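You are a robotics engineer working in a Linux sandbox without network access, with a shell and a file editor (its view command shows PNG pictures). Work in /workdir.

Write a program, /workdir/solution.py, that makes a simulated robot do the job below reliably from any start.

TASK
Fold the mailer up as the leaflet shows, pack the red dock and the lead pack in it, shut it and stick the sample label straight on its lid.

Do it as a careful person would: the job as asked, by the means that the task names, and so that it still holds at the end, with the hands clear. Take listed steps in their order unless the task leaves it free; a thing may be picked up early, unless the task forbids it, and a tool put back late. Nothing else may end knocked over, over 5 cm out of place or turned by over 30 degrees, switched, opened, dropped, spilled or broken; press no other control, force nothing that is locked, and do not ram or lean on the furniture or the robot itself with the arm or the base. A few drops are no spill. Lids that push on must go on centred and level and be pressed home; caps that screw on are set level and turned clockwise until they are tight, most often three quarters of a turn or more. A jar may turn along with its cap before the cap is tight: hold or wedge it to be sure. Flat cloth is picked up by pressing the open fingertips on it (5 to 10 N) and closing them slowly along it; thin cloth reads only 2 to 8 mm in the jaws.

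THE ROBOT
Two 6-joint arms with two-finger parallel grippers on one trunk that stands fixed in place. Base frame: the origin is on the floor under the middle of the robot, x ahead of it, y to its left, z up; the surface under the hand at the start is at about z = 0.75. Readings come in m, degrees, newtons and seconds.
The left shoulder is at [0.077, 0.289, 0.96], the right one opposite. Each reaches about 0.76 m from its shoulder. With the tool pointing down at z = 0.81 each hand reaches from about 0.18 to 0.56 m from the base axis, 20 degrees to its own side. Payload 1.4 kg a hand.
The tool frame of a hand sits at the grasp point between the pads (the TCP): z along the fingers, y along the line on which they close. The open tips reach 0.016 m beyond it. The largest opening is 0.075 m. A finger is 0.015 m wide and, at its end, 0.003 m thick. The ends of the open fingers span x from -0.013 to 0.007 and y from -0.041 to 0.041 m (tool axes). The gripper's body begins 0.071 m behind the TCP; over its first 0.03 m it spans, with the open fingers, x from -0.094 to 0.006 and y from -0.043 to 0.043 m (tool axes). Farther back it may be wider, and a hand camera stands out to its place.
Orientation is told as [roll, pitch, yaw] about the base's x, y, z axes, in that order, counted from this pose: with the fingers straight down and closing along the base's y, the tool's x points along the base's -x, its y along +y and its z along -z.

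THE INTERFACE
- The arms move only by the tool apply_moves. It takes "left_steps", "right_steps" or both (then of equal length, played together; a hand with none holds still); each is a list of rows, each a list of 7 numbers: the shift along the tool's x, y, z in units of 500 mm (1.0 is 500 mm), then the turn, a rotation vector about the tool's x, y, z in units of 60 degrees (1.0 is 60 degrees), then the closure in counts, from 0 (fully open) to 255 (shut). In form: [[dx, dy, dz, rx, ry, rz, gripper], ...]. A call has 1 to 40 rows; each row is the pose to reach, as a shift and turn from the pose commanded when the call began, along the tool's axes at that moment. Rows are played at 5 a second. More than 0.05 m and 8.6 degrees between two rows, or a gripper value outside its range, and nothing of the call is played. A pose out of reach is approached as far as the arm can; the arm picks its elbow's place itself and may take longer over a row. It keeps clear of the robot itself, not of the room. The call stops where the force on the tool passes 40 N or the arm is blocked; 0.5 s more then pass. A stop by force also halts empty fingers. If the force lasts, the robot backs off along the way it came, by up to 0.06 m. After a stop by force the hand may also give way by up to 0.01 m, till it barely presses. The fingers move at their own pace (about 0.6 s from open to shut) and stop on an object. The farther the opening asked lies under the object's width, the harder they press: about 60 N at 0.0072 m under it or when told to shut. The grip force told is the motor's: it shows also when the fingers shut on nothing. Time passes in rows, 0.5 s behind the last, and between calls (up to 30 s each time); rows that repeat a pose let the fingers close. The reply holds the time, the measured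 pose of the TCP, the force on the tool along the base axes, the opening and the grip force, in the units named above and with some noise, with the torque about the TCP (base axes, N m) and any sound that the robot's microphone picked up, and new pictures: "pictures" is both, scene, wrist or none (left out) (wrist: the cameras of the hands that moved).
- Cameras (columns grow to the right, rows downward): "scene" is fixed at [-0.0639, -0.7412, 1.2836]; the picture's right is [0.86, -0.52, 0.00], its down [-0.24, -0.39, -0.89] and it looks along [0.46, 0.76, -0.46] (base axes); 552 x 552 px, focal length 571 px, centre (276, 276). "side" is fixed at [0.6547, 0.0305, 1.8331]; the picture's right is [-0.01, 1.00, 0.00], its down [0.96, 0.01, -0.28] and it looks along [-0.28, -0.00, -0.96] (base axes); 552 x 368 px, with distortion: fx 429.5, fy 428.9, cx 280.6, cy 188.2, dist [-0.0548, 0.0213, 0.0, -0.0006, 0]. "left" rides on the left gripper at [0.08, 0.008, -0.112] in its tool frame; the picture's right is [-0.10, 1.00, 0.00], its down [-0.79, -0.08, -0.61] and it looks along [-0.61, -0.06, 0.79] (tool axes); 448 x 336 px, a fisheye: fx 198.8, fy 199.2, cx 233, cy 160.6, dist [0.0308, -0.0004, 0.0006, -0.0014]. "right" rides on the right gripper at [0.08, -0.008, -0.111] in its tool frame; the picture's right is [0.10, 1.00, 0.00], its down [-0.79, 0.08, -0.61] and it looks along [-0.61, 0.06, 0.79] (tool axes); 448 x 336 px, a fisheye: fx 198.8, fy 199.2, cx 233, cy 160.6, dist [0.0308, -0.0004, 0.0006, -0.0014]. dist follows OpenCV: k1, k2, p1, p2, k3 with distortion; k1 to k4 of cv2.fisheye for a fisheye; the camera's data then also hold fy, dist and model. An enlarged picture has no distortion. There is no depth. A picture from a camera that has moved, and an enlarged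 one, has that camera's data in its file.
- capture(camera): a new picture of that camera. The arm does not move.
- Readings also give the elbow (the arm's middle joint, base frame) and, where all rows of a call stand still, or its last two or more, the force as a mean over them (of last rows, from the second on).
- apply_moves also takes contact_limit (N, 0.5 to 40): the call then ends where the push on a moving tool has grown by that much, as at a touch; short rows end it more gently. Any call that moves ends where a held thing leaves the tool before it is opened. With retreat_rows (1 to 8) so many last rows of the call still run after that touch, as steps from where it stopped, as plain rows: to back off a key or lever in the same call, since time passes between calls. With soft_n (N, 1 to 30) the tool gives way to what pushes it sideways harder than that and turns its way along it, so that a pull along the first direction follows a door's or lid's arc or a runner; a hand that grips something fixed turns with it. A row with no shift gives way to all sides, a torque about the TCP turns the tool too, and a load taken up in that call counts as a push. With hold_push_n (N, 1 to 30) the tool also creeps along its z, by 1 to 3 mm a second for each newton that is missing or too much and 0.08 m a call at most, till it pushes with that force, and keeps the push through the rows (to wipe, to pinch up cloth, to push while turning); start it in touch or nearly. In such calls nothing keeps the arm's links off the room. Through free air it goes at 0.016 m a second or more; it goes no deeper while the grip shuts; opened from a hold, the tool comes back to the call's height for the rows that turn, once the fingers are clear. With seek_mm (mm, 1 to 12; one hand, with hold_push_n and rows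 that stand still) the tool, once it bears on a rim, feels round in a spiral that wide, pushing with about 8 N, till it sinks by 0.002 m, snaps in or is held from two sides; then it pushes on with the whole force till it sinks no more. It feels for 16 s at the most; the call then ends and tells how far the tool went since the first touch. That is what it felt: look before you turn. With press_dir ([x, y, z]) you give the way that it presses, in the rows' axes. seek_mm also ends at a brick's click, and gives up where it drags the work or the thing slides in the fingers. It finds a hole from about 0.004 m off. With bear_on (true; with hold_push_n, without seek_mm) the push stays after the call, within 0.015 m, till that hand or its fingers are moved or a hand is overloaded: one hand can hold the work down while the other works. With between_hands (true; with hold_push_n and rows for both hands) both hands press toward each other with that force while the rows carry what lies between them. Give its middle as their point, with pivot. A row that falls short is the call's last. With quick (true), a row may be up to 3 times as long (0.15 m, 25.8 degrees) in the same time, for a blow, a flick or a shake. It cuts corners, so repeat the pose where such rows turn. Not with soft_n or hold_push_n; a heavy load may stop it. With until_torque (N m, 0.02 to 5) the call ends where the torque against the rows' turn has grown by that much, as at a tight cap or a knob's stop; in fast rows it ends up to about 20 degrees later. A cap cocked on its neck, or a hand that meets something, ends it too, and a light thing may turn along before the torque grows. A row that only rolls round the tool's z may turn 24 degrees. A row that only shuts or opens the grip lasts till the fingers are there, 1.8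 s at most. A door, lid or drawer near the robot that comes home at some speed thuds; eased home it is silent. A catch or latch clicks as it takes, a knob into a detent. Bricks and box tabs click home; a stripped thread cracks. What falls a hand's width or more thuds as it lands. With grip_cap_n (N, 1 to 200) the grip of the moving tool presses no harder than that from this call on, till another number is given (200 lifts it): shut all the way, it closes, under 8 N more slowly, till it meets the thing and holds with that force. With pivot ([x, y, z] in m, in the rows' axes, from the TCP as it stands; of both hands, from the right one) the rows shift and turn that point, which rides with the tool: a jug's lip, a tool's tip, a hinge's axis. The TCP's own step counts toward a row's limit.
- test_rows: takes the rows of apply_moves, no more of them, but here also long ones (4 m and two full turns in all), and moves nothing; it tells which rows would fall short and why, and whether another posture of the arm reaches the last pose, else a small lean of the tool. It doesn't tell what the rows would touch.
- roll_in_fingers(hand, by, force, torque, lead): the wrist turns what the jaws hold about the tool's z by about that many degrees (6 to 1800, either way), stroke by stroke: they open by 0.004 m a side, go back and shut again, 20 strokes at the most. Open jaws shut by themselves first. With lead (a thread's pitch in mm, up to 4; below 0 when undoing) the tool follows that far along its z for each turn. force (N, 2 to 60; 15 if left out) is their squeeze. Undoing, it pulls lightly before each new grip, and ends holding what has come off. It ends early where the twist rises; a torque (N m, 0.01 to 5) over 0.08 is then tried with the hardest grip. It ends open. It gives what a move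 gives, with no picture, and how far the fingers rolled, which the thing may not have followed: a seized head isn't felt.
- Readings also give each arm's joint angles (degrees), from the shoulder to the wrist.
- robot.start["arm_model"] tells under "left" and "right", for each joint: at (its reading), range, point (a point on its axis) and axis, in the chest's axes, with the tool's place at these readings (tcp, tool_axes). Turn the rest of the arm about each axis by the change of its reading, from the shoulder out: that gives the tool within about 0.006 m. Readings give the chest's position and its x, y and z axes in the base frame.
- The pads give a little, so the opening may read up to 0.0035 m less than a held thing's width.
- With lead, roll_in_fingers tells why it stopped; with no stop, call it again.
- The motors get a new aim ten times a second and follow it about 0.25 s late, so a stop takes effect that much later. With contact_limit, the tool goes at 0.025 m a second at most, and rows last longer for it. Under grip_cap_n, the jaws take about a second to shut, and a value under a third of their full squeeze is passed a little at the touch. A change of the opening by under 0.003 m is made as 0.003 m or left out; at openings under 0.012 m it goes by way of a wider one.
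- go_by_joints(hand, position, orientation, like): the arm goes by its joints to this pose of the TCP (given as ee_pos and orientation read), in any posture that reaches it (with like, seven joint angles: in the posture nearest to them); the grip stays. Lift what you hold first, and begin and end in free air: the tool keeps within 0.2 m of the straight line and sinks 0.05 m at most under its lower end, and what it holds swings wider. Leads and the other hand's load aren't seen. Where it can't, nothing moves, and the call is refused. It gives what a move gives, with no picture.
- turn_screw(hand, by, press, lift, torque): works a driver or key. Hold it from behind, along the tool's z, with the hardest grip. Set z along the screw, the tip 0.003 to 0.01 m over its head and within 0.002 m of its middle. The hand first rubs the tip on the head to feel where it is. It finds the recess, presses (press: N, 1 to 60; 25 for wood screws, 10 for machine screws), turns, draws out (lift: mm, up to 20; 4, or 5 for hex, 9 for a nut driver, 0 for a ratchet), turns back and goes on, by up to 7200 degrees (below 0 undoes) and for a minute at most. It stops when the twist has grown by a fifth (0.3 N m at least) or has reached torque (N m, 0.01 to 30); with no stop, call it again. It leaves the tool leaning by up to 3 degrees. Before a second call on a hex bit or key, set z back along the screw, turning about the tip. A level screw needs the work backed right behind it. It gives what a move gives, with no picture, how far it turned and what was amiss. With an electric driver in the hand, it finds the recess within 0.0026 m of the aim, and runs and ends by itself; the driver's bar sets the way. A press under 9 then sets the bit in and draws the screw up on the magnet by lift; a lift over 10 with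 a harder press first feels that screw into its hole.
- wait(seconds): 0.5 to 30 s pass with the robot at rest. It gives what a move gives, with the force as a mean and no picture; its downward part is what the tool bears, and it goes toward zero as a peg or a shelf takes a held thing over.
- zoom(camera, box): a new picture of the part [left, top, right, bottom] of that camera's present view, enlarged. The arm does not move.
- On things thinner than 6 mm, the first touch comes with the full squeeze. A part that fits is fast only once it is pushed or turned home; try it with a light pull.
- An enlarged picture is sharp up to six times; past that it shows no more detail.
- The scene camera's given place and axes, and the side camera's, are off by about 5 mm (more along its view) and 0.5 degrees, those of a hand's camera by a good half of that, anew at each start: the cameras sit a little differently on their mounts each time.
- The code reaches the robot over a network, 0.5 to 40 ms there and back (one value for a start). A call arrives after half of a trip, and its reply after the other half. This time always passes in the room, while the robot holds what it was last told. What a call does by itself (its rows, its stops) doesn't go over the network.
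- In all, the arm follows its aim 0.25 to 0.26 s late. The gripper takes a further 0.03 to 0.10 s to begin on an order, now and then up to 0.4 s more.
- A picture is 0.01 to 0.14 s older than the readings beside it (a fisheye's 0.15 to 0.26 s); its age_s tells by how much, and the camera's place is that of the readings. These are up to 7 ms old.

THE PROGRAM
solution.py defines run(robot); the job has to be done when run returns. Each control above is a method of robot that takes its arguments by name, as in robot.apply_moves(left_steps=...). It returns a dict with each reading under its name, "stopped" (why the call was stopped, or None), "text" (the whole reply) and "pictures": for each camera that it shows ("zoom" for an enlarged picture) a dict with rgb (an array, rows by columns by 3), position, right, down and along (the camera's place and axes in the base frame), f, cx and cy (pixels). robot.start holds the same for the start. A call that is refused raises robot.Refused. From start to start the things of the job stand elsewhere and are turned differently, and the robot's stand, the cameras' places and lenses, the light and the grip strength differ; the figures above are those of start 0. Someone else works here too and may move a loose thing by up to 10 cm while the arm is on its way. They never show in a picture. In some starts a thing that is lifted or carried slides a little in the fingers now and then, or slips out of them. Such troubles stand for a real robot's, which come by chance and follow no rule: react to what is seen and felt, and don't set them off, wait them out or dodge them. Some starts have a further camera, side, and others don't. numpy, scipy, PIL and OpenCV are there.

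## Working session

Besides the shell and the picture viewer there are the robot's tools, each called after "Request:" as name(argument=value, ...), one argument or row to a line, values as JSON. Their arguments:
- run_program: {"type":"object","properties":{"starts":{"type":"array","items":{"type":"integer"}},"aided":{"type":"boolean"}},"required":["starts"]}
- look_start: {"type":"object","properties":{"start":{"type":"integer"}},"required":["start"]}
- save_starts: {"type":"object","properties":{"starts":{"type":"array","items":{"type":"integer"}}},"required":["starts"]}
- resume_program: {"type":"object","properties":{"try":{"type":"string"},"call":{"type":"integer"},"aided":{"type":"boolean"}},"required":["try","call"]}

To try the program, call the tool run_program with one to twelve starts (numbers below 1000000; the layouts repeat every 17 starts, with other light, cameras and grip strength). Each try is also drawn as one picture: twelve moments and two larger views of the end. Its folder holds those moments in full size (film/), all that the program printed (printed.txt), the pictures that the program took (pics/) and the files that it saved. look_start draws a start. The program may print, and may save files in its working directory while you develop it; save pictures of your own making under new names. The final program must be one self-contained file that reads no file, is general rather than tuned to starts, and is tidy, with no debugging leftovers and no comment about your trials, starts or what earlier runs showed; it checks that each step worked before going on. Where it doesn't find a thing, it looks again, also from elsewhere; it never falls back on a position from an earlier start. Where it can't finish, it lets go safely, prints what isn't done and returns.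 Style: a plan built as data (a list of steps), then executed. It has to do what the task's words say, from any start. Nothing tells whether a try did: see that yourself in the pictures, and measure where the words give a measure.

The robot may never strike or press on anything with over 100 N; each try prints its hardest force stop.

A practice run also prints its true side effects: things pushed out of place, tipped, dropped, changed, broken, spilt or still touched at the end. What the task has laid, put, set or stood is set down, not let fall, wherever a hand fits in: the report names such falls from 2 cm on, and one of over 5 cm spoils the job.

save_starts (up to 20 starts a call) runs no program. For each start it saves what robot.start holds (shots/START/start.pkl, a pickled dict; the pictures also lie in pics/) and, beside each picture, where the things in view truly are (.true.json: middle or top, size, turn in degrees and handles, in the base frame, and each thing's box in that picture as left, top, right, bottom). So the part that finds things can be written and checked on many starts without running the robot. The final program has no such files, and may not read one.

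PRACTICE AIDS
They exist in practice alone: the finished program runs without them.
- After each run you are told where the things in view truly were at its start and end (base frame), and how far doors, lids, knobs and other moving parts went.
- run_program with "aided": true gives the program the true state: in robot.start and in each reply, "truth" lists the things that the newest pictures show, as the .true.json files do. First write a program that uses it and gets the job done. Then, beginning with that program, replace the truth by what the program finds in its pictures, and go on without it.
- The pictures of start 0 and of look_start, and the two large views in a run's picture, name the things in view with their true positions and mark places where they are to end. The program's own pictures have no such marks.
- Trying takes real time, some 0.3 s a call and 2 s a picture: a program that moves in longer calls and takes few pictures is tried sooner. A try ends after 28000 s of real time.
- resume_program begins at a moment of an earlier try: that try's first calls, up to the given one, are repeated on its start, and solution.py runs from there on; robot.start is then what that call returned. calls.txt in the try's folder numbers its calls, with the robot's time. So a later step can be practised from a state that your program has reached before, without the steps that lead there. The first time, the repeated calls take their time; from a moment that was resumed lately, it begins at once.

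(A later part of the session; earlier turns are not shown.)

```bash
cd /workdir && cat src/a_geom.py src/b_kin.py src/c_cam.py
```

```text
import numpy as np
import cv2
from scipy.ndimage import map_coordinates
from scipy.optimize import least_squares
from scipy.spatial import ConvexHull
from scipy.spatial.transform import Rotation

# ---------------------------------------------------------------- geometry
TABLE_Z = 0.75
DOWN = np.diag([-1.0, 1.0, -1.0])
EX, EY, EZ = np.eye(3)


class Trouble(Exception):
    """A step that could not be done."""


def rv(v):
    """Rotation matrices of rotation vectors."""
    v = np.array(v, float)
    return Rotation.from_rotvec(v.reshape(-1, 3)).as_matrix().reshape(v.shape + (3,))


def rot(axis, degrees):
    return rv(np.asarray(axis, float) * np.radians(degrees)[..., None])


def log_rot(R):
    return Rotation.from_matrix(R.reshape(-1, 3, 3)).as_rotvec().reshape(R.shape[:-1])


def turned(R, v):
    return (R @ np.asarray(v, float)[..., None])[..., 0]


def pose(R, p):
    T = np.zeros(np.broadcast_shapes(np.shape(R)[:-2], np.shape(p)[:-1]) + (4, 4))
    T[..., :3, :3], T[..., :3, 3], T[..., 3, 3] = R, p, 1
    return T


def shift(p):
    return pose(np.eye(3), p)


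def turn_about(point, axis, degrees):
    R = rot(axis, degrees)
    return pose(R, point - turned(R, point))


def inv(T):
    R = T[..., :3, :3].swapaxes(-1, -2)
    return pose(R, -turned(R, T[..., :3, 3]))


def apply(T, P):
    """Points moved by one pose, or a list of points moved by each of many poses."""
    P = np.asarray(P, float) @ T[..., :3, :3].swapaxes(-1, -2)
    return P + (T[..., None, :3, 3] if P.ndim >= T.ndim > 2 else T[..., :3, 3])


def blend(A, B, t):
    t = np.asarray(t, float)[..., None]
    return pose(A[:3, :3] @ rv(t * log_rot(A[:3, :3].T @ B[:3, :3])), A[:3, 3] + t * (B[:3, 3] - A[:3, 3]))


def gap(A, B):
    """Distance (m) and angle (degrees) between poses."""
    D = inv(A) @ B
    return norm(D[..., :3, 3]), np.degrees(norm(log_rot(D[..., :3, :3])))


def norm(v):
    return np.linalg.norm(v, axis=-1)


def unit(v):
    v = np.asarray(v, float)
    return v / norm(v)[..., None]


def mm(*v):
    return np.array(v, float) / 1000


def wrap(degrees, period=360):
    return (degrees + period / 2) % period - period / 2


def flat_pose(x, y, yaw, z=TABLE_Z):
    return pose(rot(EZ, yaw), np.stack(np.broadcast_arrays(x, y, z), -1))


def yaw_of(T):
    return np.degrees(np.arctan2(T[..., 1, 0], T[..., 0, 0]))


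def tool_axes(roll, pitch, yaw):
    return rot(EZ, yaw) @ rot(EY, pitch) @ rot(EX, roll) @ DOWN


def pointing(fingers, camera):
    """Tool axes with the fingers along one direction and the camera's side toward another."""
    z = unit(fingers)
    y = unit(np.cross(z, camera))
    return np.stack(np.broadcast_arrays(np.cross(y, z), y, z), -1)


def search(cost, size, first=None, count=160, rounds=7, spread=1.0):
    """Lowest cost found by sampling ever closer round the best samples, and where it lies."""
    best = np.zeros(size) if first is None else first
    X = best + spread * RANDOM.standard_normal((3 * count, size))
    for k in range(rounds):
        X[0] = best
        costs = cost(X)
        order = np.argsort(costs)
        best, lowest, parents = X[order[0]], costs[order[0]], X[order[:max(2, 14 - 2 * k)]]
        X = parents[RANDOM.integers(len(parents), size=count)]
        X = X + spread * 0.45 * 0.72 ** k * RANDOM.standard_normal(X.shape) * (RANDOM.random(X.shape) < 0.6)
    return lowest, best


RANDOM = np.random.default_rng(0)

# ---------------------------------------------------------------- arm model
# A hand's pose has the tool's axes and its origin between the fingertips.
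SIDE = {'left': 1, 'right': -1}
JOINT_RANGE = np.radians([[-148, 173], [-88, 118], [22, 175], [-88, 88], [2, 178], [-118, 118]])
FRICTION = np.radians([0.35, 1.1, 0.65, 0.68, 0.8, 0.65])     # how far a joint trails its command
BACKLASH = np.radians([0.19, 0.05, 0.06, 0.1, 0.12, 0.14])
STIFFNESS = np.array([80.0, 80, 80, 10, 10, 10])              # N m per radian
SAG = np.radians([0, 0.1, 0.22, 0.2, 0.5, 0])                 # per N m of gravity load
TIP = shift(mm(1, 0, 16))                                     # from the TCP
OPEN, SHUT = 0.075, 0.0


def arm_chain(s):
    points = np.array([[.06, .3 * s, .9191], [.08, .3 * s, .96], [.08, .3 * s, 1.224],
                       [.02, .3 * s, 1.469], [.02, .3 * s, 1.543], [.02, .3 * s, 1.543]])
    axes = np.array([-s * EZ, EY, EY, EY, -s * EX, EY])
    return points, axes, pose([[1, 0, 0], [0, 0, -s], [0, s, 0]], [.064, .1337 * s, 1.543]) @ TIP


CHAIN = {hand: arm_chain(s) for hand, s in SIDE.items()}


def link_moves(hand, q):
    """How each link has moved from its place in the stretched arm."""
    points, axes, _ = CHAIN[hand]
    T = turn_about(points, axes, np.degrees(q))
    for j in range(1, 6):
        T[..., j, :, :] = T[..., j - 1, :, :] @ T[..., j, :, :]
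    return T


def fk(hand, q):
    return link_moves(hand, q)[..., 5, :, :] @ CHAIN[hand][2]


def ik(hand, T):
    """Joint angles for poses of the hand; out of reach, the elbow passes its range."""
    s, x, z = SIDE[hand], T[..., :3, 0], T[..., :3, 2]
    wrist = T[..., :3, 3] - 0.045 * x - 0.1823 * z - [0.06, 0.3 * s, 0.96]
    heading = np.arctan2(wrist[..., 1], wrist[..., 0])
    ahead = np.stack([np.cos(heading), np.sin(heading), 0 * heading], -1)
    pitch = np.arctan2((z * ahead).sum(-1), z[..., 2]) % (2 * np.pi)
    x0 = ahead * np.cos(pitch)[..., None] - EZ * np.sin(pitch)[..., None]
    r, h = norm(wrist[..., :2]) - 0.02 - 0.074 * np.sin(pitch), wrist[..., 2] - 0.074 * np.cos(pitch)
    upper, fore = 0.264, np.hypot(0.06, 0.245)
    c = (r * r + h * h - upper ** 2 - fore ** 2) / (2 * upper * fore)
    bend = np.arccos(np.clip(c, -1, 1)) - np.maximum(c - 1, 0)
    q2, q3 = np.arctan2(r, h) - np.arctan2(fore * np.sin(bend), upper + fore * np.cos(bend)), bend + np.arctan2(0.06, 0.245)
    return np.stack([-s * heading, q2, q3, pitch - q2 - q3, np.arccos(np.clip(-s * np.cross(ahead, z)[..., 2], -1, 1)),
                     np.arctan2(-s * (x * np.cross(z, x0)).sum(-1), (x * x0).sum(-1))], -1)


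def joint_margin(q):
    """Degrees left to the nearest joint stop."""
    return np.degrees(np.minimum(q - JOINT_RANGE[:, 0], JOINT_RANGE[:, 1] - q).min(-1))


def joint_lines(hand, q):
    T, (points, axes, tool) = link_moves(hand, q), CHAIN[hand]
    return turned(T[..., :3, :3], points) + T[..., :3, 3], turned(T[..., :3, :3], axes), T[..., 5, :, :] @ tool


def gravity_load(hand, q):
    P, A, T = joint_lines(hand, q)
    masses = [(P[..., 1:3, :].mean(-2), 1.2, 2), (P[..., 2:4, :].mean(-2), 1.0, 3),
              (P[..., 4, :] + 0.04 * SIDE[hand] * A[..., 4, :], 0.4, 4), (apply(T, mm(-45, 0, -126)), 0.9, 6)]
    return sum(9.81 * mass * np.cross(centre[..., None, :] - P, A)[..., 2] * (np.arange(6) < n) for centre, mass, n in masses)


def give(hand, q, push):
    """How far each joint's command must lead for the fingertips to push with that force."""
    P, A, T = joint_lines(hand, q)
    return turned(np.cross(A, T[..., None, :3, 3] - P), push) / STIFFNESS


def beads(a, b, radius, n):
    """A row of balls from a to b: x, y, z and radius, given in mm."""
    return np.linspace([*a, np.ravel(radius)[0]], [*b, np.ravel(radius)[-1]], n) / 1000


# The arm as balls: one finger and the hand in the hand's axes, the links as in the stretched left arm.
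FINGER = np.concatenate([beads((3, 1.3, -3), (2, 3, -28), (2.5, 4.5), 4), beads((-3, 1.3, -3), (-13, 3, -28), (2.5, 4.5), 4),
                         beads((-1, 5, -42), (-5, 10, -66), (7, 12), 3), beads((-23, 5, -42), (-62, 10, -68), (7, 12), 4),
                         beads((-82, 11, -83), (-8, 11, -83), 14, 4)])
HAND = np.concatenate([beads((-45, 0, -150), (-45, 0, -125), 34, 2), beads((84, 0, -135), (84, 0, -135), 21, 1),
                       beads((5, 0, -150), (52, 0, -141), 11, 3), beads((-85, 0, -115), (-85, 0, -115), 24, 1)]
                      + [beads((-76, y, -102), (-12, y, -102), 19, 3) for y in (-29, 0, 29)])
LINKS = {4: beads((20, 305, 1543), (20, 270, 1543), 38, 2), 3: beads((-20, 300, 1500), (-45, 300, 1543), 40, 2),
         2: beads((20, 300, 1469), (20, 300, 1224), 42, 7), 1: beads((80, 300, 1224), (80, 300, 1030), 48, 4)}
RADII = np.concatenate([FINGER, FINGER, HAND, *LINKS.values()])[:, 3]
FROM_TIP = np.r_[-FINGER[:, 2], -FINGER[:, 2], -HAND[:, 2], np.full(sum(map(len, LINKS.values())), 0.2)]


def arm_balls(hand, q, opening):
    """Centres of the arm's balls."""
    T = link_moves(hand, q)
    finger = FINGER[:, :3] + np.asarray(opening, float)[..., None, None] * EY / 2
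    tool = T[..., 5, :, :] @ CHAIN[hand][2]
    return np.concatenate([apply(tool, finger), apply(tool, finger * [1, -1, 1]), apply(tool, HAND[:, :3])]
                          + [apply(T[..., j, :, :], balls[:, :3] * [1, SIDE[hand], 1]) for j, balls in LINKS.items()], -2)


# ---------------------------------------------------------------- cameras
class View:
    """One picture with its camera."""

    def __init__(self, data):
        self.rgb = np.asarray(data['rgb'])
        axes = np.array([data['right'], data['down'], data['along']], float).T
        self.told = pose(Rotation.from_matrix(axes).as_matrix(), data['position'])
        self.T = self.told.copy()
        self.f = np.array([data['f'], data.get('fy', data['f'])], float)
        self.c = np.array([data['cx'], data['cy']], float) - 0.5
        self.dist = data.get('dist')
        self.fisheye = data.get('model') == 'fisheye'
        self.size = np.array(self.rgb.shape[1::-1])
        self.smooth = cv2.GaussianBlur(self.rgb.astype(np.float32), (0, 0), 0.6)

    def project(self, P, T=None):
        T = self.T if T is None else T
        d = (np.asarray(P, float) - T[:3, 3]) @ T[:3, :3]
        xy, z, k = d[..., :2], d[..., 2:], self.dist
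        if self.fisheye:
            r = np.linalg.norm(xy, axis=-1, keepdims=True) + 1e-12
            t = np.arctan2(r, z)
            u = np.minimum(t, 1.6) ** 2
            xy = xy / r * t * (1 + u * (k[0] + u * (k[1] + u * (k[2] + u * k[3]))))
        else:
            xy = xy / np.maximum(z, 1e-3)
            if k is not None:
                u = np.minimum((xy ** 2).sum(-1, keepdims=True), 2.0)
                xy = xy * (1 + u * (k[0] + u * (k[1] + u * k[4])))
        return self.c + self.f * xy

    def rays(self, uv):
        """Unit directions, in the camera's axes, of pixels."""
        seen = (np.asarray(uv, float) - self.c) / self.f
        r = np.linalg.norm(seen, axis=-1, keepdims=True) + 1e-12
        t, k = r, self.dist
        for _ in range(6 if k is not None else 0):
            u = np.minimum(t, 1.5) ** 2
            t = r / (1 + u * (k[0] + u * (k[1] + u * (k[2] + u * k[3] if self.fisheye else k[4]))))
        if not self.fisheye:
            t = np.arctan(t)
        return np.concatenate([seen / r * np.sin(t), np.cos(t)], -1)

    def on_plane(self, uv, z):
        d = self.rays(uv) @ self.T[:3, :3].T
        return self.T[:3, 3] + d * ((z - self.T[2, 3]) / d[..., 2:])

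    def inside(self, uv, margin=2):
        ok = ((uv > margin) & (uv < self.size - 1 - margin)).all(-1)
        if self.fisheye:
            ok &= np.linalg.norm(uv - self.size / 2, axis=-1) < 0.47 * self.size[0] - margin
        return ok

    def colours(self, uv):
        shape = uv.shape[:-1]
        at = [uv[..., 1].ravel(), uv[..., 0].ravel()]
        return np.stack([map_coordinates(self.smooth[..., k], at, order=1, mode='nearest') for k in range(3)], -1).reshape(shape + (3,))


def warmth(rgb):
    """About +0.2 on brown card, below 0 on the blue bench, near 0 on greys."""
    return (rgb[..., 0] - rgb[..., 2]) / (rgb.sum(-1) + 30)


def is_card(rgb):
    r, g, b = rgb[..., 0], rgb[..., 1], rgb[..., 2]
    return (warmth(rgb) > 0.08) & (g > 0.6 * r) & (r > g) & (r > 45)


def is_bench(rgb):
    return (warmth(rgb) < -0.06) & (rgb[..., 2] > 0.85 * rgb[..., 1])
```

```bash
cd /workdir && cat src/d_blank.py src/e_room.py
```

```text
# ---------------------------------------------------------------- the mailer's die-cut (mm)
# Mailer frame: origin under the middle of the floor, x toward the lid, y to the left.
CARD = 0.0016
FLOOR_X, FLOOR_Y, EAR_Y, WING_Y = 51.0, 80.9, 78.4, 72.7
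LID_X, TUCK_X, TOP_Y, INNER_Y = 114.6, 214.6, 145.0, 149.6


def both_halves(half):
    return half + [(x, -y) for x, y in half[::-1]]


def die_cut():
    """name: (parent, point on the crease, axis of the fold, outline)."""
    notch = [(-114.6 + 11 * np.cos(a), 11 * np.sin(a)) for a in np.radians([15, 50, 90])]
    ear = [(53, EAR_Y), (53, 121), (57.5, 125.1), (97, 125), (111.5, 100.3), (113, EAR_Y)]
    wing = [(117.3, WING_Y), (118.5, 82), (121.7, 90.4), (127, 99.3), (136.3, 109.5), (147, 119),
            (159.3, 128.1), (189.7, 128.1), (209.7, WING_Y)]
    cut = {
        'floor': (None, (0, 0), EY, both_halves([(-FLOOR_X, FLOOR_Y), (FLOOR_X, FLOOR_Y)])),
        'front': ('floor', (-FLOOR_X, 0), EY, both_halves(notch + [(-LID_X, EAR_Y), (-FLOOR_X, EAR_Y)])),
        'back': ('floor', (FLOOR_X, 0), -EY, both_halves([(FLOOR_X, EAR_Y), (LID_X, EAR_Y)])),
        'lid': ('back', (LID_X, 0), -EY, both_halves([(LID_X, WING_Y), (TUCK_X, WING_Y)])),
        'tuck': ('lid', (TUCK_X, 0), -EY, both_halves([(TUCK_X, 68.4), (251, 68.4), (259.3, 66.7), (267, 61.2), (271.3, 54), (273, 46)])),
    }
    for name, s in SIDE.items():
        def side(parent, y, outline):
            return parent, (0, s * y), s * EX, [(a, s * b) for a, b in outline]
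        cut['front ear ' + name] = side('front', EAR_Y, [(-x, y) for x, y in ear])
        cut['back ear ' + name] = side('back', EAR_Y, ear)
        cut['wing ' + name] = side('lid', WING_Y, wing)
        cut['outer ' + name] = side('floor', FLOOR_Y, [(-52, FLOOR_Y), (-52, TOP_Y), (52, TOP_Y), (52, FLOOR_Y)])
        cut['top ' + name] = side('outer ' + name, TOP_Y, [(-48.5, TOP_Y), (-48.3, INNER_Y), (48.3, INNER_Y), (48.5, TOP_Y)])
        cut['inner ' + name] = side('top ' + name, INNER_Y, [(-48.3, INNER_Y), (-45.3, 211.6), (-10.8, 211.6), (-7.5, 213.4),
                                                             (7.5, 213.4), (10.8, 211.6), (45.3, 211.6), (48.3, INNER_Y)])
    return {name: (parent, np.r_[mm(*at), CARD / 2], axis, np.c_[np.array(outline) / 1000, np.full(len(outline), CARD / 2)])
            for name, (parent, at, axis, outline) in cut.items()}


PANELS = die_cut()


def panel_poses(M, folds):
    """Where each panel is, as a move of its place in the flat blank."""
    poses = {}
    for name, (parent, at, axis, _) in PANELS.items():
        poses[name] = M if parent is None else poses[parent] @ turn_about(at, axis, folds.get(name, 0.0))
    return poses


def blank_mask(step, reach):
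    n = int(round(reach / step))
    mask = np.zeros((2 * n + 1, 2 * n + 1), np.uint8)
    for _, _, _, outline in PANELS.values():
        cv2.fillPoly(mask, [np.round((outline[:, 1::-1] / step + n) * 16).astype(np.int32)], 1, shift=4)
    return mask


def edge_samples(outline, spacing):
    """Points along an outline with their directions and outward normals."""
    centre, samples = outline.mean(0), []
    for a, b in zip(outline, np.roll(outline, -1, 0)):
        length = np.linalg.norm(b - a)
        if length > 0.007:
            along = (b - a) / length
            out = np.cross(along, EZ)
            out *= np.sign(out @ (a - centre))
            n = max(1, int(length / spacing))
            samples += [(a + (b - a) * (k + 0.5) / n, along, out) for k in range(n)]
    return np.array(samples).reshape(-1, 3, 3)


def blank_rim():
    samples = np.concatenate([edge_samples(outline, 0.005) for _, _, _, outline in PANELS.values()])
    beyond = np.round((samples[:, 0, :2] + 0.004 * samples[:, 2, :2]) / 0.001).astype(int) + 300
    return samples[blank_mask(0.001, 0.3)[beyond[:, 0], beyond[:, 1]] == 0]


RIM = blank_rim()


def find_blank(views):
    """Rough pose of the flat blank and how well it matches (1 at best)."""
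    step = 0.005
    xs, ys = np.arange(-0.3, 1.2, step), np.arange(-0.9, 0.9, step)
    grid = np.stack(np.meshgrid(xs, ys, [TABLE_Z], indexing='ij'), -1)[:, :, 0]
    total, weight = np.zeros(grid.shape[:2]), np.zeros(grid.shape[:2])
    for view in views:
        uv = view.project(grid)
        rgb, seen = view.colours(uv), view.inside(uv)
        card, bench = is_card(rgb) & seen, is_bench(rgb) & seen
        total += card * 1.0 - bench
        weight += card | bench
    evidence = (total / np.maximum(weight, 1)).astype(np.float32)
    mask = blank_mask(step, 0.32).astype(np.float32)
    around = cv2.dilate(mask, cv2.getStructuringElement(cv2.MORPH_ELLIPSE, (13, 13))) - mask
    pattern, n = (mask / mask.sum() - around / around.sum()) / 2, len(mask) // 2
    best = (-1, None)
    for yaw in range(-120, 121, 3):
        turned = cv2.warpAffine(pattern, cv2.getRotationMatrix2D((n, n), yaw, 1), pattern.shape)
        _, score, _, (j, i) = cv2.minMaxLoc(cv2.matchTemplate(evidence, turned, cv2.TM_CCORR))
        if score > best[0]:
            best = (score, flat_pose(xs[i + n], ys[j + n], yaw))
    return best[1], best[0]


def camera_from_blank(view, M, searches=(28, 20, 14, 9, 6, 4, 3)):
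    """The camera's pose against the flat blank's rim, or None."""
    P, along, out = apply(M, RIM[:, 0]), RIM[:, 1] @ M[:3, :3].T, RIM[:, 2] @ M[:3, :3].T
    T = view.T.copy()
    for reach in searches:
        uv = view.project(P, T)
        normal = unit((view.project(P + 0.001 * along, T) - uv)[:, ::-1] * [-1, 1])
        normal *= np.sign(((view.project(P + 0.001 * out, T) - uv) * normal).sum(1))[:, None]
        s = np.arange(-reach - 3, reach + 3.1, 0.5)
        line = uv[:, None] + normal[:, None] * s[:, None]
        rgb = view.colours(line)
        drop = rgb[:, 5:-7, 0] - rgb[:, 7:-5, 0]
        rim = is_card(rgb[:, :-12]) & is_bench(rgb[:, 12:]) & view.inside(line[:, 6:-6], 4)
        k = np.where(rim, drop, -1).argmax(1)
        i = np.arange(len(k))
        good = rim[i, k] & (k > 0) & (k < drop.shape[1] - 1)
        if good.sum() < 50:
            return None
        i, k, normal = i[good], k[good], normal[good]
        a, b, c = drop[i, k - 1], drop[i, k], drop[i, k + 1]
        found = uv[i] + normal * (s[k + 6] + 0.5 * np.clip(0.5 * (a - c) / (a - 2 * b + c - 1e-6), -1, 1))[:, None]

        def misfit(x):
            return ((view.project(P[i], T @ pose(rv(x[:3]), x[3:])) - found) * normal).sum(1)
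        for _ in range(3):
            r = misfit(np.zeros(6))
            J = np.stack([(misfit(d) - r) / 1e-5 for d in 1e-5 * np.eye(6)], 1)
            w = 1 / (1 + (4 * r / reach) ** 2)
            x = -np.linalg.solve(J.T @ (J * w[:, None]) + np.diag([1e2] * 3 + [1e4] * 3), J.T @ (w * r))
            T = T @ pose(rv(x[:3]), x[3:])
    return T if np.median(np.abs(r)) < 0.5 else None


# ---------------------------------------------------------------- room for the arms
def slab(outline, low, high):
    """The bounding planes of a convex outline that is thick from low to high."""
    corners = cv2.convexHull(np.float32(outline)[:, :2] * 1000)
    corners = cv2.approxPolyDP(corners, 1.5, True)[:, 0] / 1000
    sides = np.insert(ConvexHull(corners).equations, 2, 0, 1)
    return np.r_[np.resize(sides, (8, 4)), [[0, 0, 1, -high], [0, 0, -1, low]]]


def block(T, length, width, low, high):
    return slab(np.array([[1, 1], [1, -1], [-1, -1], [-1, 1]]) * [length / 2, width / 2], low, high) @ inv(T)


PANEL_SLABS = np.array([slab(outline, 0, CARD) for _, _, _, outline in PANELS.values()])
SHELF = block(np.eye(4), 0.31, 0.94, 0.0, 0.925)
WANTED = np.clip(0.15 * FROM_TIP, 0.002, 0.015)


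def slab_distances(slabs, points):
    d = (slabs.swapaxes(0, 1).reshape(-1, 4).astype(np.float32) @ np.c_[points, np.ones(len(points))].T.astype(np.float32))
    d = d.reshape(10, len(slabs), -1)
    side, face = d[:8].max(0), d[8:].max(0)
    return np.hypot(np.maximum(side, 0), np.maximum(face, 0)) + np.minimum(np.maximum(side, face), 0)


class Room:
    """The mailer as it was last seen, and what else stands on the bench."""

    def __init__(self):
        self.M, self.folds, self.things = None, {}, {}

    def crowding(self, balls, folds=None, touching=(), reach=0.03):
        """For each arm in a batch: 0 with room to spare, 1 where it touches something, more where it cuts into it.

        The last bit of the fingers may touch what is named in touching."""
        names, slabs = ['shelf', *self.things], [SHELF, *self.things.values()]
        if self.M is not None:
            for k, (name, T) in enumerate(panel_poses(self.M, {**self.folds, **(folds or {})}).items()):
                if T[2, 2] < 0.999 or abs(T[2, 3] - TABLE_Z) > 0.002:
                    names.append(name)
                    slabs.append(PANEL_SLABS[k] @ inv(T))
        near = balls[:, :-4]
        d = slab_distances(np.array(slabs), near.reshape(-1, 3)).reshape(len(slabs), len(balls), -1)
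        d = np.concatenate([d, [near[..., 2] - TABLE_Z - CARD]]) - RADII[:-4]
        for k, name in enumerate(names + ['bench']):
            if name in touching:
                d[k][:, FROM_TIP[:-4] < (0.015 if name == 'bench' else reach)] = 1
        return np.maximum(1 - d.min(0) / WANTED[:-4], 0).max(1)


class Sweep:
    """The space that an arm takes up, as a grid of distances."""
    CELL, FAR = 0.008, 0.07

    def __init__(self, balls):
        balls = np.c_[balls.reshape(-1, 3), np.resize(RADII, balls.size // 3)]
        balls = balls[np.unique(np.round(balls / [0.004, 0.004, 0.004, 0.001]), axis=0, return_index=True)[1]]
        self.corner = balls[:, :3].min(0) - 0.13
        self.grid = np.full(np.ceil((balls[:, :3].max(0) + 0.13 - self.corner) / self.CELL).astype(int), self.FAR, np.float32)
        for *centre, radius in balls:
            at, n = (centre - self.corner) / self.CELL, (radius + self.FAR) / self.CELL
            window = tuple(slice(int(c - n) + 1, int(c + n) + 1) for c in at)
            x, y, z = (np.float32((np.arange(w.start, w.stop) - c) * self.CELL) ** 2 for w, c in zip(window, at))
            np.minimum(self.grid[window], np.sqrt(x[:, None, None] + y[:, None] + z) - np.float32(radius), out=self.grid[window])

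    def crowding(self, balls):
        d = map_coordinates(self.grid, np.moveaxis((balls - self.corner) / self.CELL, -1, 0), order=1, cval=self.FAR)
        return np.maximum(1 - (d - RADII).min(-1) / 0.018, 0)


def strain(q):
    """0 for joints well inside their range, 1 at a stop."""
    return np.maximum(1 - joint_margin(q) / 12, 0)
```

```bash
cd /workdir && cat src/f_rig.py src/g_calib.py
```

```text
# ---------------------------------------------------------------- motion
NO_PUSH = np.zeros(3)
LEANS = rot(unit(RANDOM.standard_normal((1500, 3))), np.linspace(0, 45, 1500))


class Arm:
    """One arm: its readings, its command, and how its true pose differs from what is read."""

    def __init__(self, hand, reading):
        self.hand, self.s = hand, SIDE[hand]
        self.offset, self.lean, self.mount = np.zeros(6), np.zeros(6), np.eye(4)
        self.opening = self.sent_opening = OPEN
        self.update(reading)
        self.relax()

    def update(self, reading):
        h = self.hand
        self.told = pose(tool_axes(*reading[h + '_orientation']), reading[h + '_ee_pos']) @ TIP
        self.q = ik(h, self.told)
        self.width = reading[h + '_gripper_width']
        self.force = np.array(reading[h + '_contact_force'], float)

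    def relax(self):
        """The command has become the measured pose."""
        self.command, self.aim, self.push, self.queue = self.q.copy(), self.q.copy(), NO_PUSH, np.zeros((0, 7))

    def error(self, q, lean=0.0):
        return self.offset + SAG * gravity_load(self.hand, q) - BACKLASH * lean

    def true_pose(self, q, lean=0.0):
        return fk(self.hand, q + self.error(q, lean))

    @property
    def pose(self):
        return self.true_pose(self.q, self.lean)

    @property
    def goal(self):
        return self.true_pose(self.aim)

    def solve(self, T):
        """Joint readings at which the hand truly is at T."""
        q = ik(self.hand, T)
        return q - self.error(q)

    def within_reach(self, T, margin=8):
        """T, leaned about the fingertips no more than the arm needs, or None."""
        leaned = pose(LEANS @ T[:3, :3], T[:3, 3])
        fine = joint_margin(self.solve(leaned)) > margin
        return leaned[fine.argmax()] if fine.any() else None

    def bodies(self, T=None, opening=None, push=None):
        """The arm's balls where it truly is and where its command lies."""
        T, opening, push = (self.goal, self.opening, self.push) if T is None else (T, opening, push)
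        q = self.solve(T)
        return arm_balls(self.hand, np.stack([ik(self.hand, T), q + give(self.hand, q, push)]), opening)

    def commands(self, q, openings, pushes):
        """The joint command for each step of a way: led by friction and by the push."""
        leans, last = [], self.aim if self.push.any() or len(self.queue) else self.q
        for step in q:
            self.lean = np.clip(self.lean + (step - last) / np.radians(0.2), -1, 1)
            leans.append(self.lean)
            last = step
        self.aim, self.push, self.opening = q[-1], pushes[-1], openings[-1]
        return np.c_[q + (0.85 * FRICTION + BACKLASH) * np.array(leans) + give(self.hand, q, pushes), openings]

    def queued(self, count=0):
        """The last command sent and those that wait, the last one repeated till so many wait."""
        rows = np.r_[[[*self.command, self.sent_opening]], self.queue]
        return rows[np.minimum(np.arange(max(count + 1, len(rows))), len(rows) - 1)]

    def rows(self, count):
        """Takes so many commands off the queue, as rows."""
        commands, self.queue = self.queued(count)[1:count + 1], self.queue[count:]
        D = TIP @ inv(fk(self.hand, self.command)) @ fk(self.hand, commands[:, :6]) @ inv(TIP)
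        self.command, self.sent_opening = commands[-1, :6], commands[-1, 6]
        closure = np.clip(255 * (1 - commands[:, 6] / OPEN), 0, 255)
        return np.c_[D[:, :3, 3] / 0.5, np.degrees(log_rot(D[:, :3, :3])) / 60, closure].tolist()


def resample(values, counts):
    """Each stretch between two rows of values cut into so many steps."""
    return np.concatenate([np.linspace(a, b, n + 1)[1:] for a, b, n in zip(values, values[1:], counts)])


def steps_for(poses, step, turn):
    distance, angle = gap(poses[:-1], poses[1:])
    return np.ceil(np.maximum(np.maximum(distance / step, angle / turn), 1e-6)).astype(int)


class Rig:
    """Both arms, the cameras and the room."""

    def __init__(self, robot):
        self.robot, self.reply, self.room = robot, robot.start, Room()
        self.arms = {hand: Arm(hand, robot.start) for hand in SIDE}
        self.left, self.right = self.arms.values()

    def other(self, arm):
        return self.right if arm is self.left else self.left

    def call(self, name, **arguments):
        reply = getattr(self.robot, name)(**arguments)
        if 'left_ee_pos' in reply:
            for line in reply['text'].split('\n'):  # DEV
                if line and not line.startswith(('t:', 'left_', 'right_', 'chest', 'left joints', 'right joints')):  # DEV
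                    log('   !', self.robot.n, line[:170])  # DEV
            self.reply = reply
            for arm in self.arms.values():
                arm.update(reply)
        return reply

    def enqueue(self, arm, commands):
        """Queues joint commands in rows that are short enough, as early as the other arm's queue leaves room for them."""
        other, commands = self.other(arm), np.r_[arm.queued()[-1:], commands]
        commands = resample(commands, steps_for(fk(arm.hand, commands[:, :6]) @ inv(TIP), 0.046, 8.2))
        start, theirs = len(arm.queue), other.queue[len(arm.queue):]
        if len(theirs):
            mine, theirs = arm_balls(arm.hand, commands[:, :6], commands[:, 6]), arm_balls(other.hand, theirs[:, :6], theirs[:, 6])
            apart = np.array([(norm(theirs[:, :, None] - balls) - RADII[:, None] - RADII).min((1, 2)) for balls in mine])
            row, their_row = np.nonzero(apart < np.minimum(0.03, apart[:, -1:] - 0.003))
            start += min(max(their_row - row + 3, default=0), len(theirs))
        arm.queue = np.r_[arm.queued(start)[1:], commands]

    def flush(self, **options):
        """Plays all that is queued."""
        while count := min(40, max(len(arm.queue) for arm in self.arms.values())):
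            moving = [arm for arm in self.arms.values() if len(arm.queue)]
            reply = self.call('apply_moves', **{arm.hand + '_steps': arm.rows(count) for arm in moving}, **options)
            if reply['stopped'] or 'out of reach' in reply['text']:
                for arm in moving:
                    self.call('go_by_joints', hand=arm.hand, position=list(self.reply[arm.hand + '_ee_pos']),
                              orientation=list(self.reply[arm.hand + '_orientation']))
                    arm.relax()
                raise Trouble('a move fell short: %s' % (reply['stopped'] or 'out of reach'))

    def wait(self, seconds):
        self.flush()
        self.call('wait', seconds=seconds)

    def move(self, arm, poses, opening=None, push=NO_PUSH, step=0.028, turn=5.0):
        """Queues straight lines through the poses."""
        poses = np.r_[[arm.goal], np.reshape(poses, (-1, 4, 4))]
        extras = np.zeros((len(poses), 4))
        extras[0], extras[1:, 0], extras[1:, 1:] = [arm.opening, *arm.push], arm.opening if opening is None else opening, push
        change = np.diff(extras, axis=0)
        counts = np.maximum(steps_for(poses, step, turn), np.ceil(np.maximum(norm(change[:, 1:] / [2.5, 2.5, 5.5]), abs(change[:, 0]) / 0.014))).astype(int)
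        q = arm.solve(np.concatenate([blend(A, B, np.arange(1, n + 1) / n) for A, B, n in zip(poses, poses[1:], counts)]))
        if joint_margin(q).min() < 1:
            raise Trouble('the %s hand cannot reach %s' % (arm.hand, np.round(poses[-1, :3, 3], 2)))
        extras = resample(extras, counts)
        self.enqueue(arm, arm.commands(q, extras[:, 0], extras[:, 1:]))

    def travel(self, arm, T, opening=None, touching=()):
        """Queues a curve through free air to T that keeps the arm clear."""
        opening = arm.opening if opening is None else opening
        first, last, others = arm.aim, arm.solve(T), Sweep(self.other(arm).bodies())
        if joint_margin(last) < 1:
            raise Trouble('the %s hand cannot reach %s' % (arm.hand, np.round(T[:3, 3], 2)))
        scale = np.radians([12, 12, 15, 15, 15, 20])

        def curve(X, t):
            t = t[:, None]
            return first + (last - first) * t + 3 * t * (1 - t) * scale * ((1 - t) * X[:, None, :6] + t * X[:, None, 6:])

        def opening_at(t):
            return arm.opening + (opening - arm.opening) * np.clip(3 * t - 1, 0, 1)

        def tightness(X):
            t = (1 - np.cos(np.linspace(0, np.pi, 22))) / 2
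            q = curve(X, t)
            balls = arm_balls(arm.hand, q + arm.error((first + last) / 2), opening_at(t))
            balls = balls.reshape(-1, *balls.shape[2:])
            tight = np.maximum(self.room.crowding(balls, touching=touching), others.crowding(balls)).reshape(len(X), -1)
            tips = balls[:, 0].reshape(len(X), -1, 3)
            away = np.minimum(norm(tips - tips[:, :1]), norm(tips - tips[:, -1:]))
            loose = self.room.crowding(balls - np.clip(0.3 * away, 0, 0.02).reshape(-1, 1, 1) * EZ, touching=touching).reshape(len(X), -1)
            return np.maximum(np.maximum(tight, 0.6 * np.minimum(loose, 1.5)), strain(q))

        def cost(X):
            tight = tightness(X)
            return (tight ** 2).max(1) + (tight ** 2).mean(1) + 0.01 * (X ** 2).sum(1)
        x = np.zeros(12)
        straight = tightness(x[None])[0]
        if straight.max() > max(0.3, straight[0], straight[-1]) + 0.05:
            x = search(cost, 12, count=24, rounds=6)[1]
            if tightness(x[None]).max() > max(0.92, straight[0] + 0.1):
                raise Trouble('no way for the %s hand to %s' % (arm.hand, np.round(T[:3, 3], 2)))
        t = np.linspace(0, 1, 41)
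        distance, angle = gap(*(lambda P: (P[:-1], P[1:]))(fk(arm.hand, curve(x[None], t)[0])))
        length = np.r_[0, np.cumsum(np.maximum(distance / 0.038, angle / 7.0) + 1e-6)]
        n = int(np.ceil(length[-1])) + 1
        even = np.arange(1, n + 1) / n
        t = np.interp(length[-1] * (even - 0.1 * np.sin(2 * np.pi * even) / np.pi), length, t)
        self.enqueue(arm, arm.commands(curve(x[None], t)[0], opening_at(t), np.zeros((n, 3))))

    def rise(self, arm, height=0.05):
        """Draws the hand back along its fingers and upward."""
        T = arm.goal
        T = shift(height * unit(EZ - T[:3, 2])) @ T
        leaned = arm.within_reach(T, 3)
        self.move(arm, T if leaned is None else leaned, step=0.015)

    def clear_way(self, arm, bodies):
        """Sends the arm home if it stands where the other one is to go."""
        if Sweep(bodies).crowding(arm.bodies()).max() > 0:
            self.travel(arm, home_pose(arm))

    def grip(self, arm, opening, **options):
        self.move(arm, [arm.goal] * 3, opening, arm.push)
        self.flush(**options)

    def settle(self, arm, tolerance=0.0012, tries=3):
        """Nudges each joint until the hand is where it was sent."""
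        self.flush()
        for _ in range(tries):
            if gap(arm.pose, arm.goal)[0] < tolerance:
                break
            miss = arm.aim + BACKLASH * arm.lean - arm.q
            onward = miss * arm.lean > 0
            back = ~onward & (np.abs(miss) > np.radians([0.3, 0.15, 0.17, 0.3, 0.4, 0.6]))
            arm.lean = np.where(back, np.sign(miss), arm.lean)
            lead = arm.command + miss * (onward | back) + back * (1.5 * FRICTION + 2 * BACKLASH) * arm.lean
            self.enqueue(arm, [[*lead, arm.opening]])
            self.flush()

    def hand_view(self, arm, box=None):
        """A picture from a hand at rest, placed by the arm's true pose."""
        self.flush()
        if box is None:
            view = View(self.call('capture', camera=arm.hand)['pictures'][arm.hand])
        else:
            view = View(self.call('zoom', camera=arm.hand, box=[int(v) for v in box])['pictures']['zoom'])
        view.T = arm.pose @ arm.mount @ inv(arm.told) @ view.told
        return view


# ---------------------------------------------------------------- calibration on the flat blank
TIP_BOX = (170, 105, 296, 199)
TIP_CORNERS = np.array([mm(5.5, -38.8, -0.3), mm(5.5, 38.8, -0.3)])


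def fingertip_pixels(view):
    """The two open fingertips, dark against the card, or None."""
    red = view.smooth[..., 0]
    h, w = red.shape
    dark = (red < 0.5 * np.percentile(red[:h // 3], 50)) & ~is_bench(view.smooth)
    count, labels = cv2.connectedComponents(cv2.morphologyEx(dark.astype(np.uint8), cv2.MORPH_OPEN, np.ones((3, 3))))
    fingers = np.isin(labels, np.setdiff1d(labels[-5], [0]))
    tips = []
    for half in (np.arange(w) < w / 2, np.arange(w) >= w / 2):
        v, u = np.nonzero(fingers & half)
        if len(v) < 500:
            return None
        tip = np.array([u[v < v.min() + 4].mean(), v.min() - 0.5])
        if not is_card(view.colours(tip + np.array([[0, -6.], [-7, -4], [7, -4]]))).all():
            return None
        tips.append(tip)
    return np.array(tips)


def fit_arms(rig, sightings, tips, M):
    """Fits joint offsets, camera mounts and the blank's pose to what the hands saw of the blank."""
    spread = np.r_[np.radians([1.5, 2, 2, 4, 4, 2]), np.radians([0.5] * 3), [0.005] * 3]

    def unpack(x):
        for k, arm in enumerate(rig.arms.values()):
            y = x[3 + 12 * k:15 + 12 * k] * spread
            arm.offset, arm.mount = y[:6], pose(rv(y[6:9]), y[9:])
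        return M @ flat_pose(0.03 * x[0], 0.03 * x[1], 3 * x[2], 0)

    def misfit(x):
        blank, r = unpack(x), [x]
        for arm, q, lean, camera, on_blank, weight in sightings:
            seen, model = blank @ on_blank @ inv(camera) @ inv(arm.mount), arm.true_pose(q, lean)
            r += [weight * (seen - model)[:3, 3] / 0.0013, weight * log_rot(seen[:3, :3].T @ model[:3, :3]) / np.radians(0.25)]
        for arm, camera, rays in tips:
            r.append((unit(apply(inv(arm.mount @ camera), TIP_CORNERS)) - rays).ravel() / 0.001)
        return np.concatenate(r)
    fit = least_squares(misfit, np.zeros(27), loss='soft_l1', f_scale=2, max_nfev=15)
    return unpack(fit.x), misfit(fit.x)


def sighting(arm, view, M, weight=1.0):
    T = camera_from_blank(view, M)
    if T is None:
        return []
    camera = inv(arm.told) @ view.told
    return [(arm, arm.q.copy(), arm.lean.copy(), camera, inv(M) @ T, weight)]


def home_pose(arm):
    return pose(tool_axes(0, 0, 15 * arm.s), [0.29, 0.37 * arm.s, 0.95])


CALIBRATION_POSES = [(40, 0, 100, 0, 0, 0), (20, 0, 55, 0, 0, 40), (-70, 0, 60, 10, -25, 70), (80, -30, 60, 0, -25, 20),
                     (20, 130, 70, -35, -10, -20), (0, 80, 60, 20, -10, -40)]


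def calibrate(rig):
    views = {k: View(v) for k, v in rig.reply['pictures'].items()}
    for arm in rig.arms.values():
        rig.travel(arm, home_pose(arm))
    rig.flush()
    rig.fixed = {k: View(rig.call('capture', camera=k)['pictures'][k]) for k in views if k not in SIDE}
    M, score = find_blank(list(rig.fixed.values()))
    sightings, tips = [], []
    for arm in rig.arms.values():
        s = arm.s
        for k, (x, y, z, roll, pitch, yaw) in enumerate(CALIBRATION_POSES):
            T = arm.within_reach(M @ pose(tool_axes(-s * roll, pitch, -s * yaw), mm(x, s * y, z)))
            if T is None:
                continue
            rig.travel(arm, T)
            rig.move(arm, arm.goal)
            sightings += sighting(arm, rig.hand_view(arm), M)
            if k and not any(seen[0] is arm for seen in tips):
                view = rig.hand_view(arm, TIP_BOX)
                found = fingertip_pixels(view)
                if found is not None:
                    tips.append((arm, inv(arm.told) @ view.told, view.rays(found)))
            if k == 0:
                M, _ = fit_arms(rig, sightings, tips, M)
        rig.travel(arm, home_pose(arm))
    M, r = fit_arms(rig, sightings, tips, M)
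    print(len(sightings), len(tips), np.sqrt((r[27:] ** 2).mean()))  # DEV
    rig.room.M = M
```

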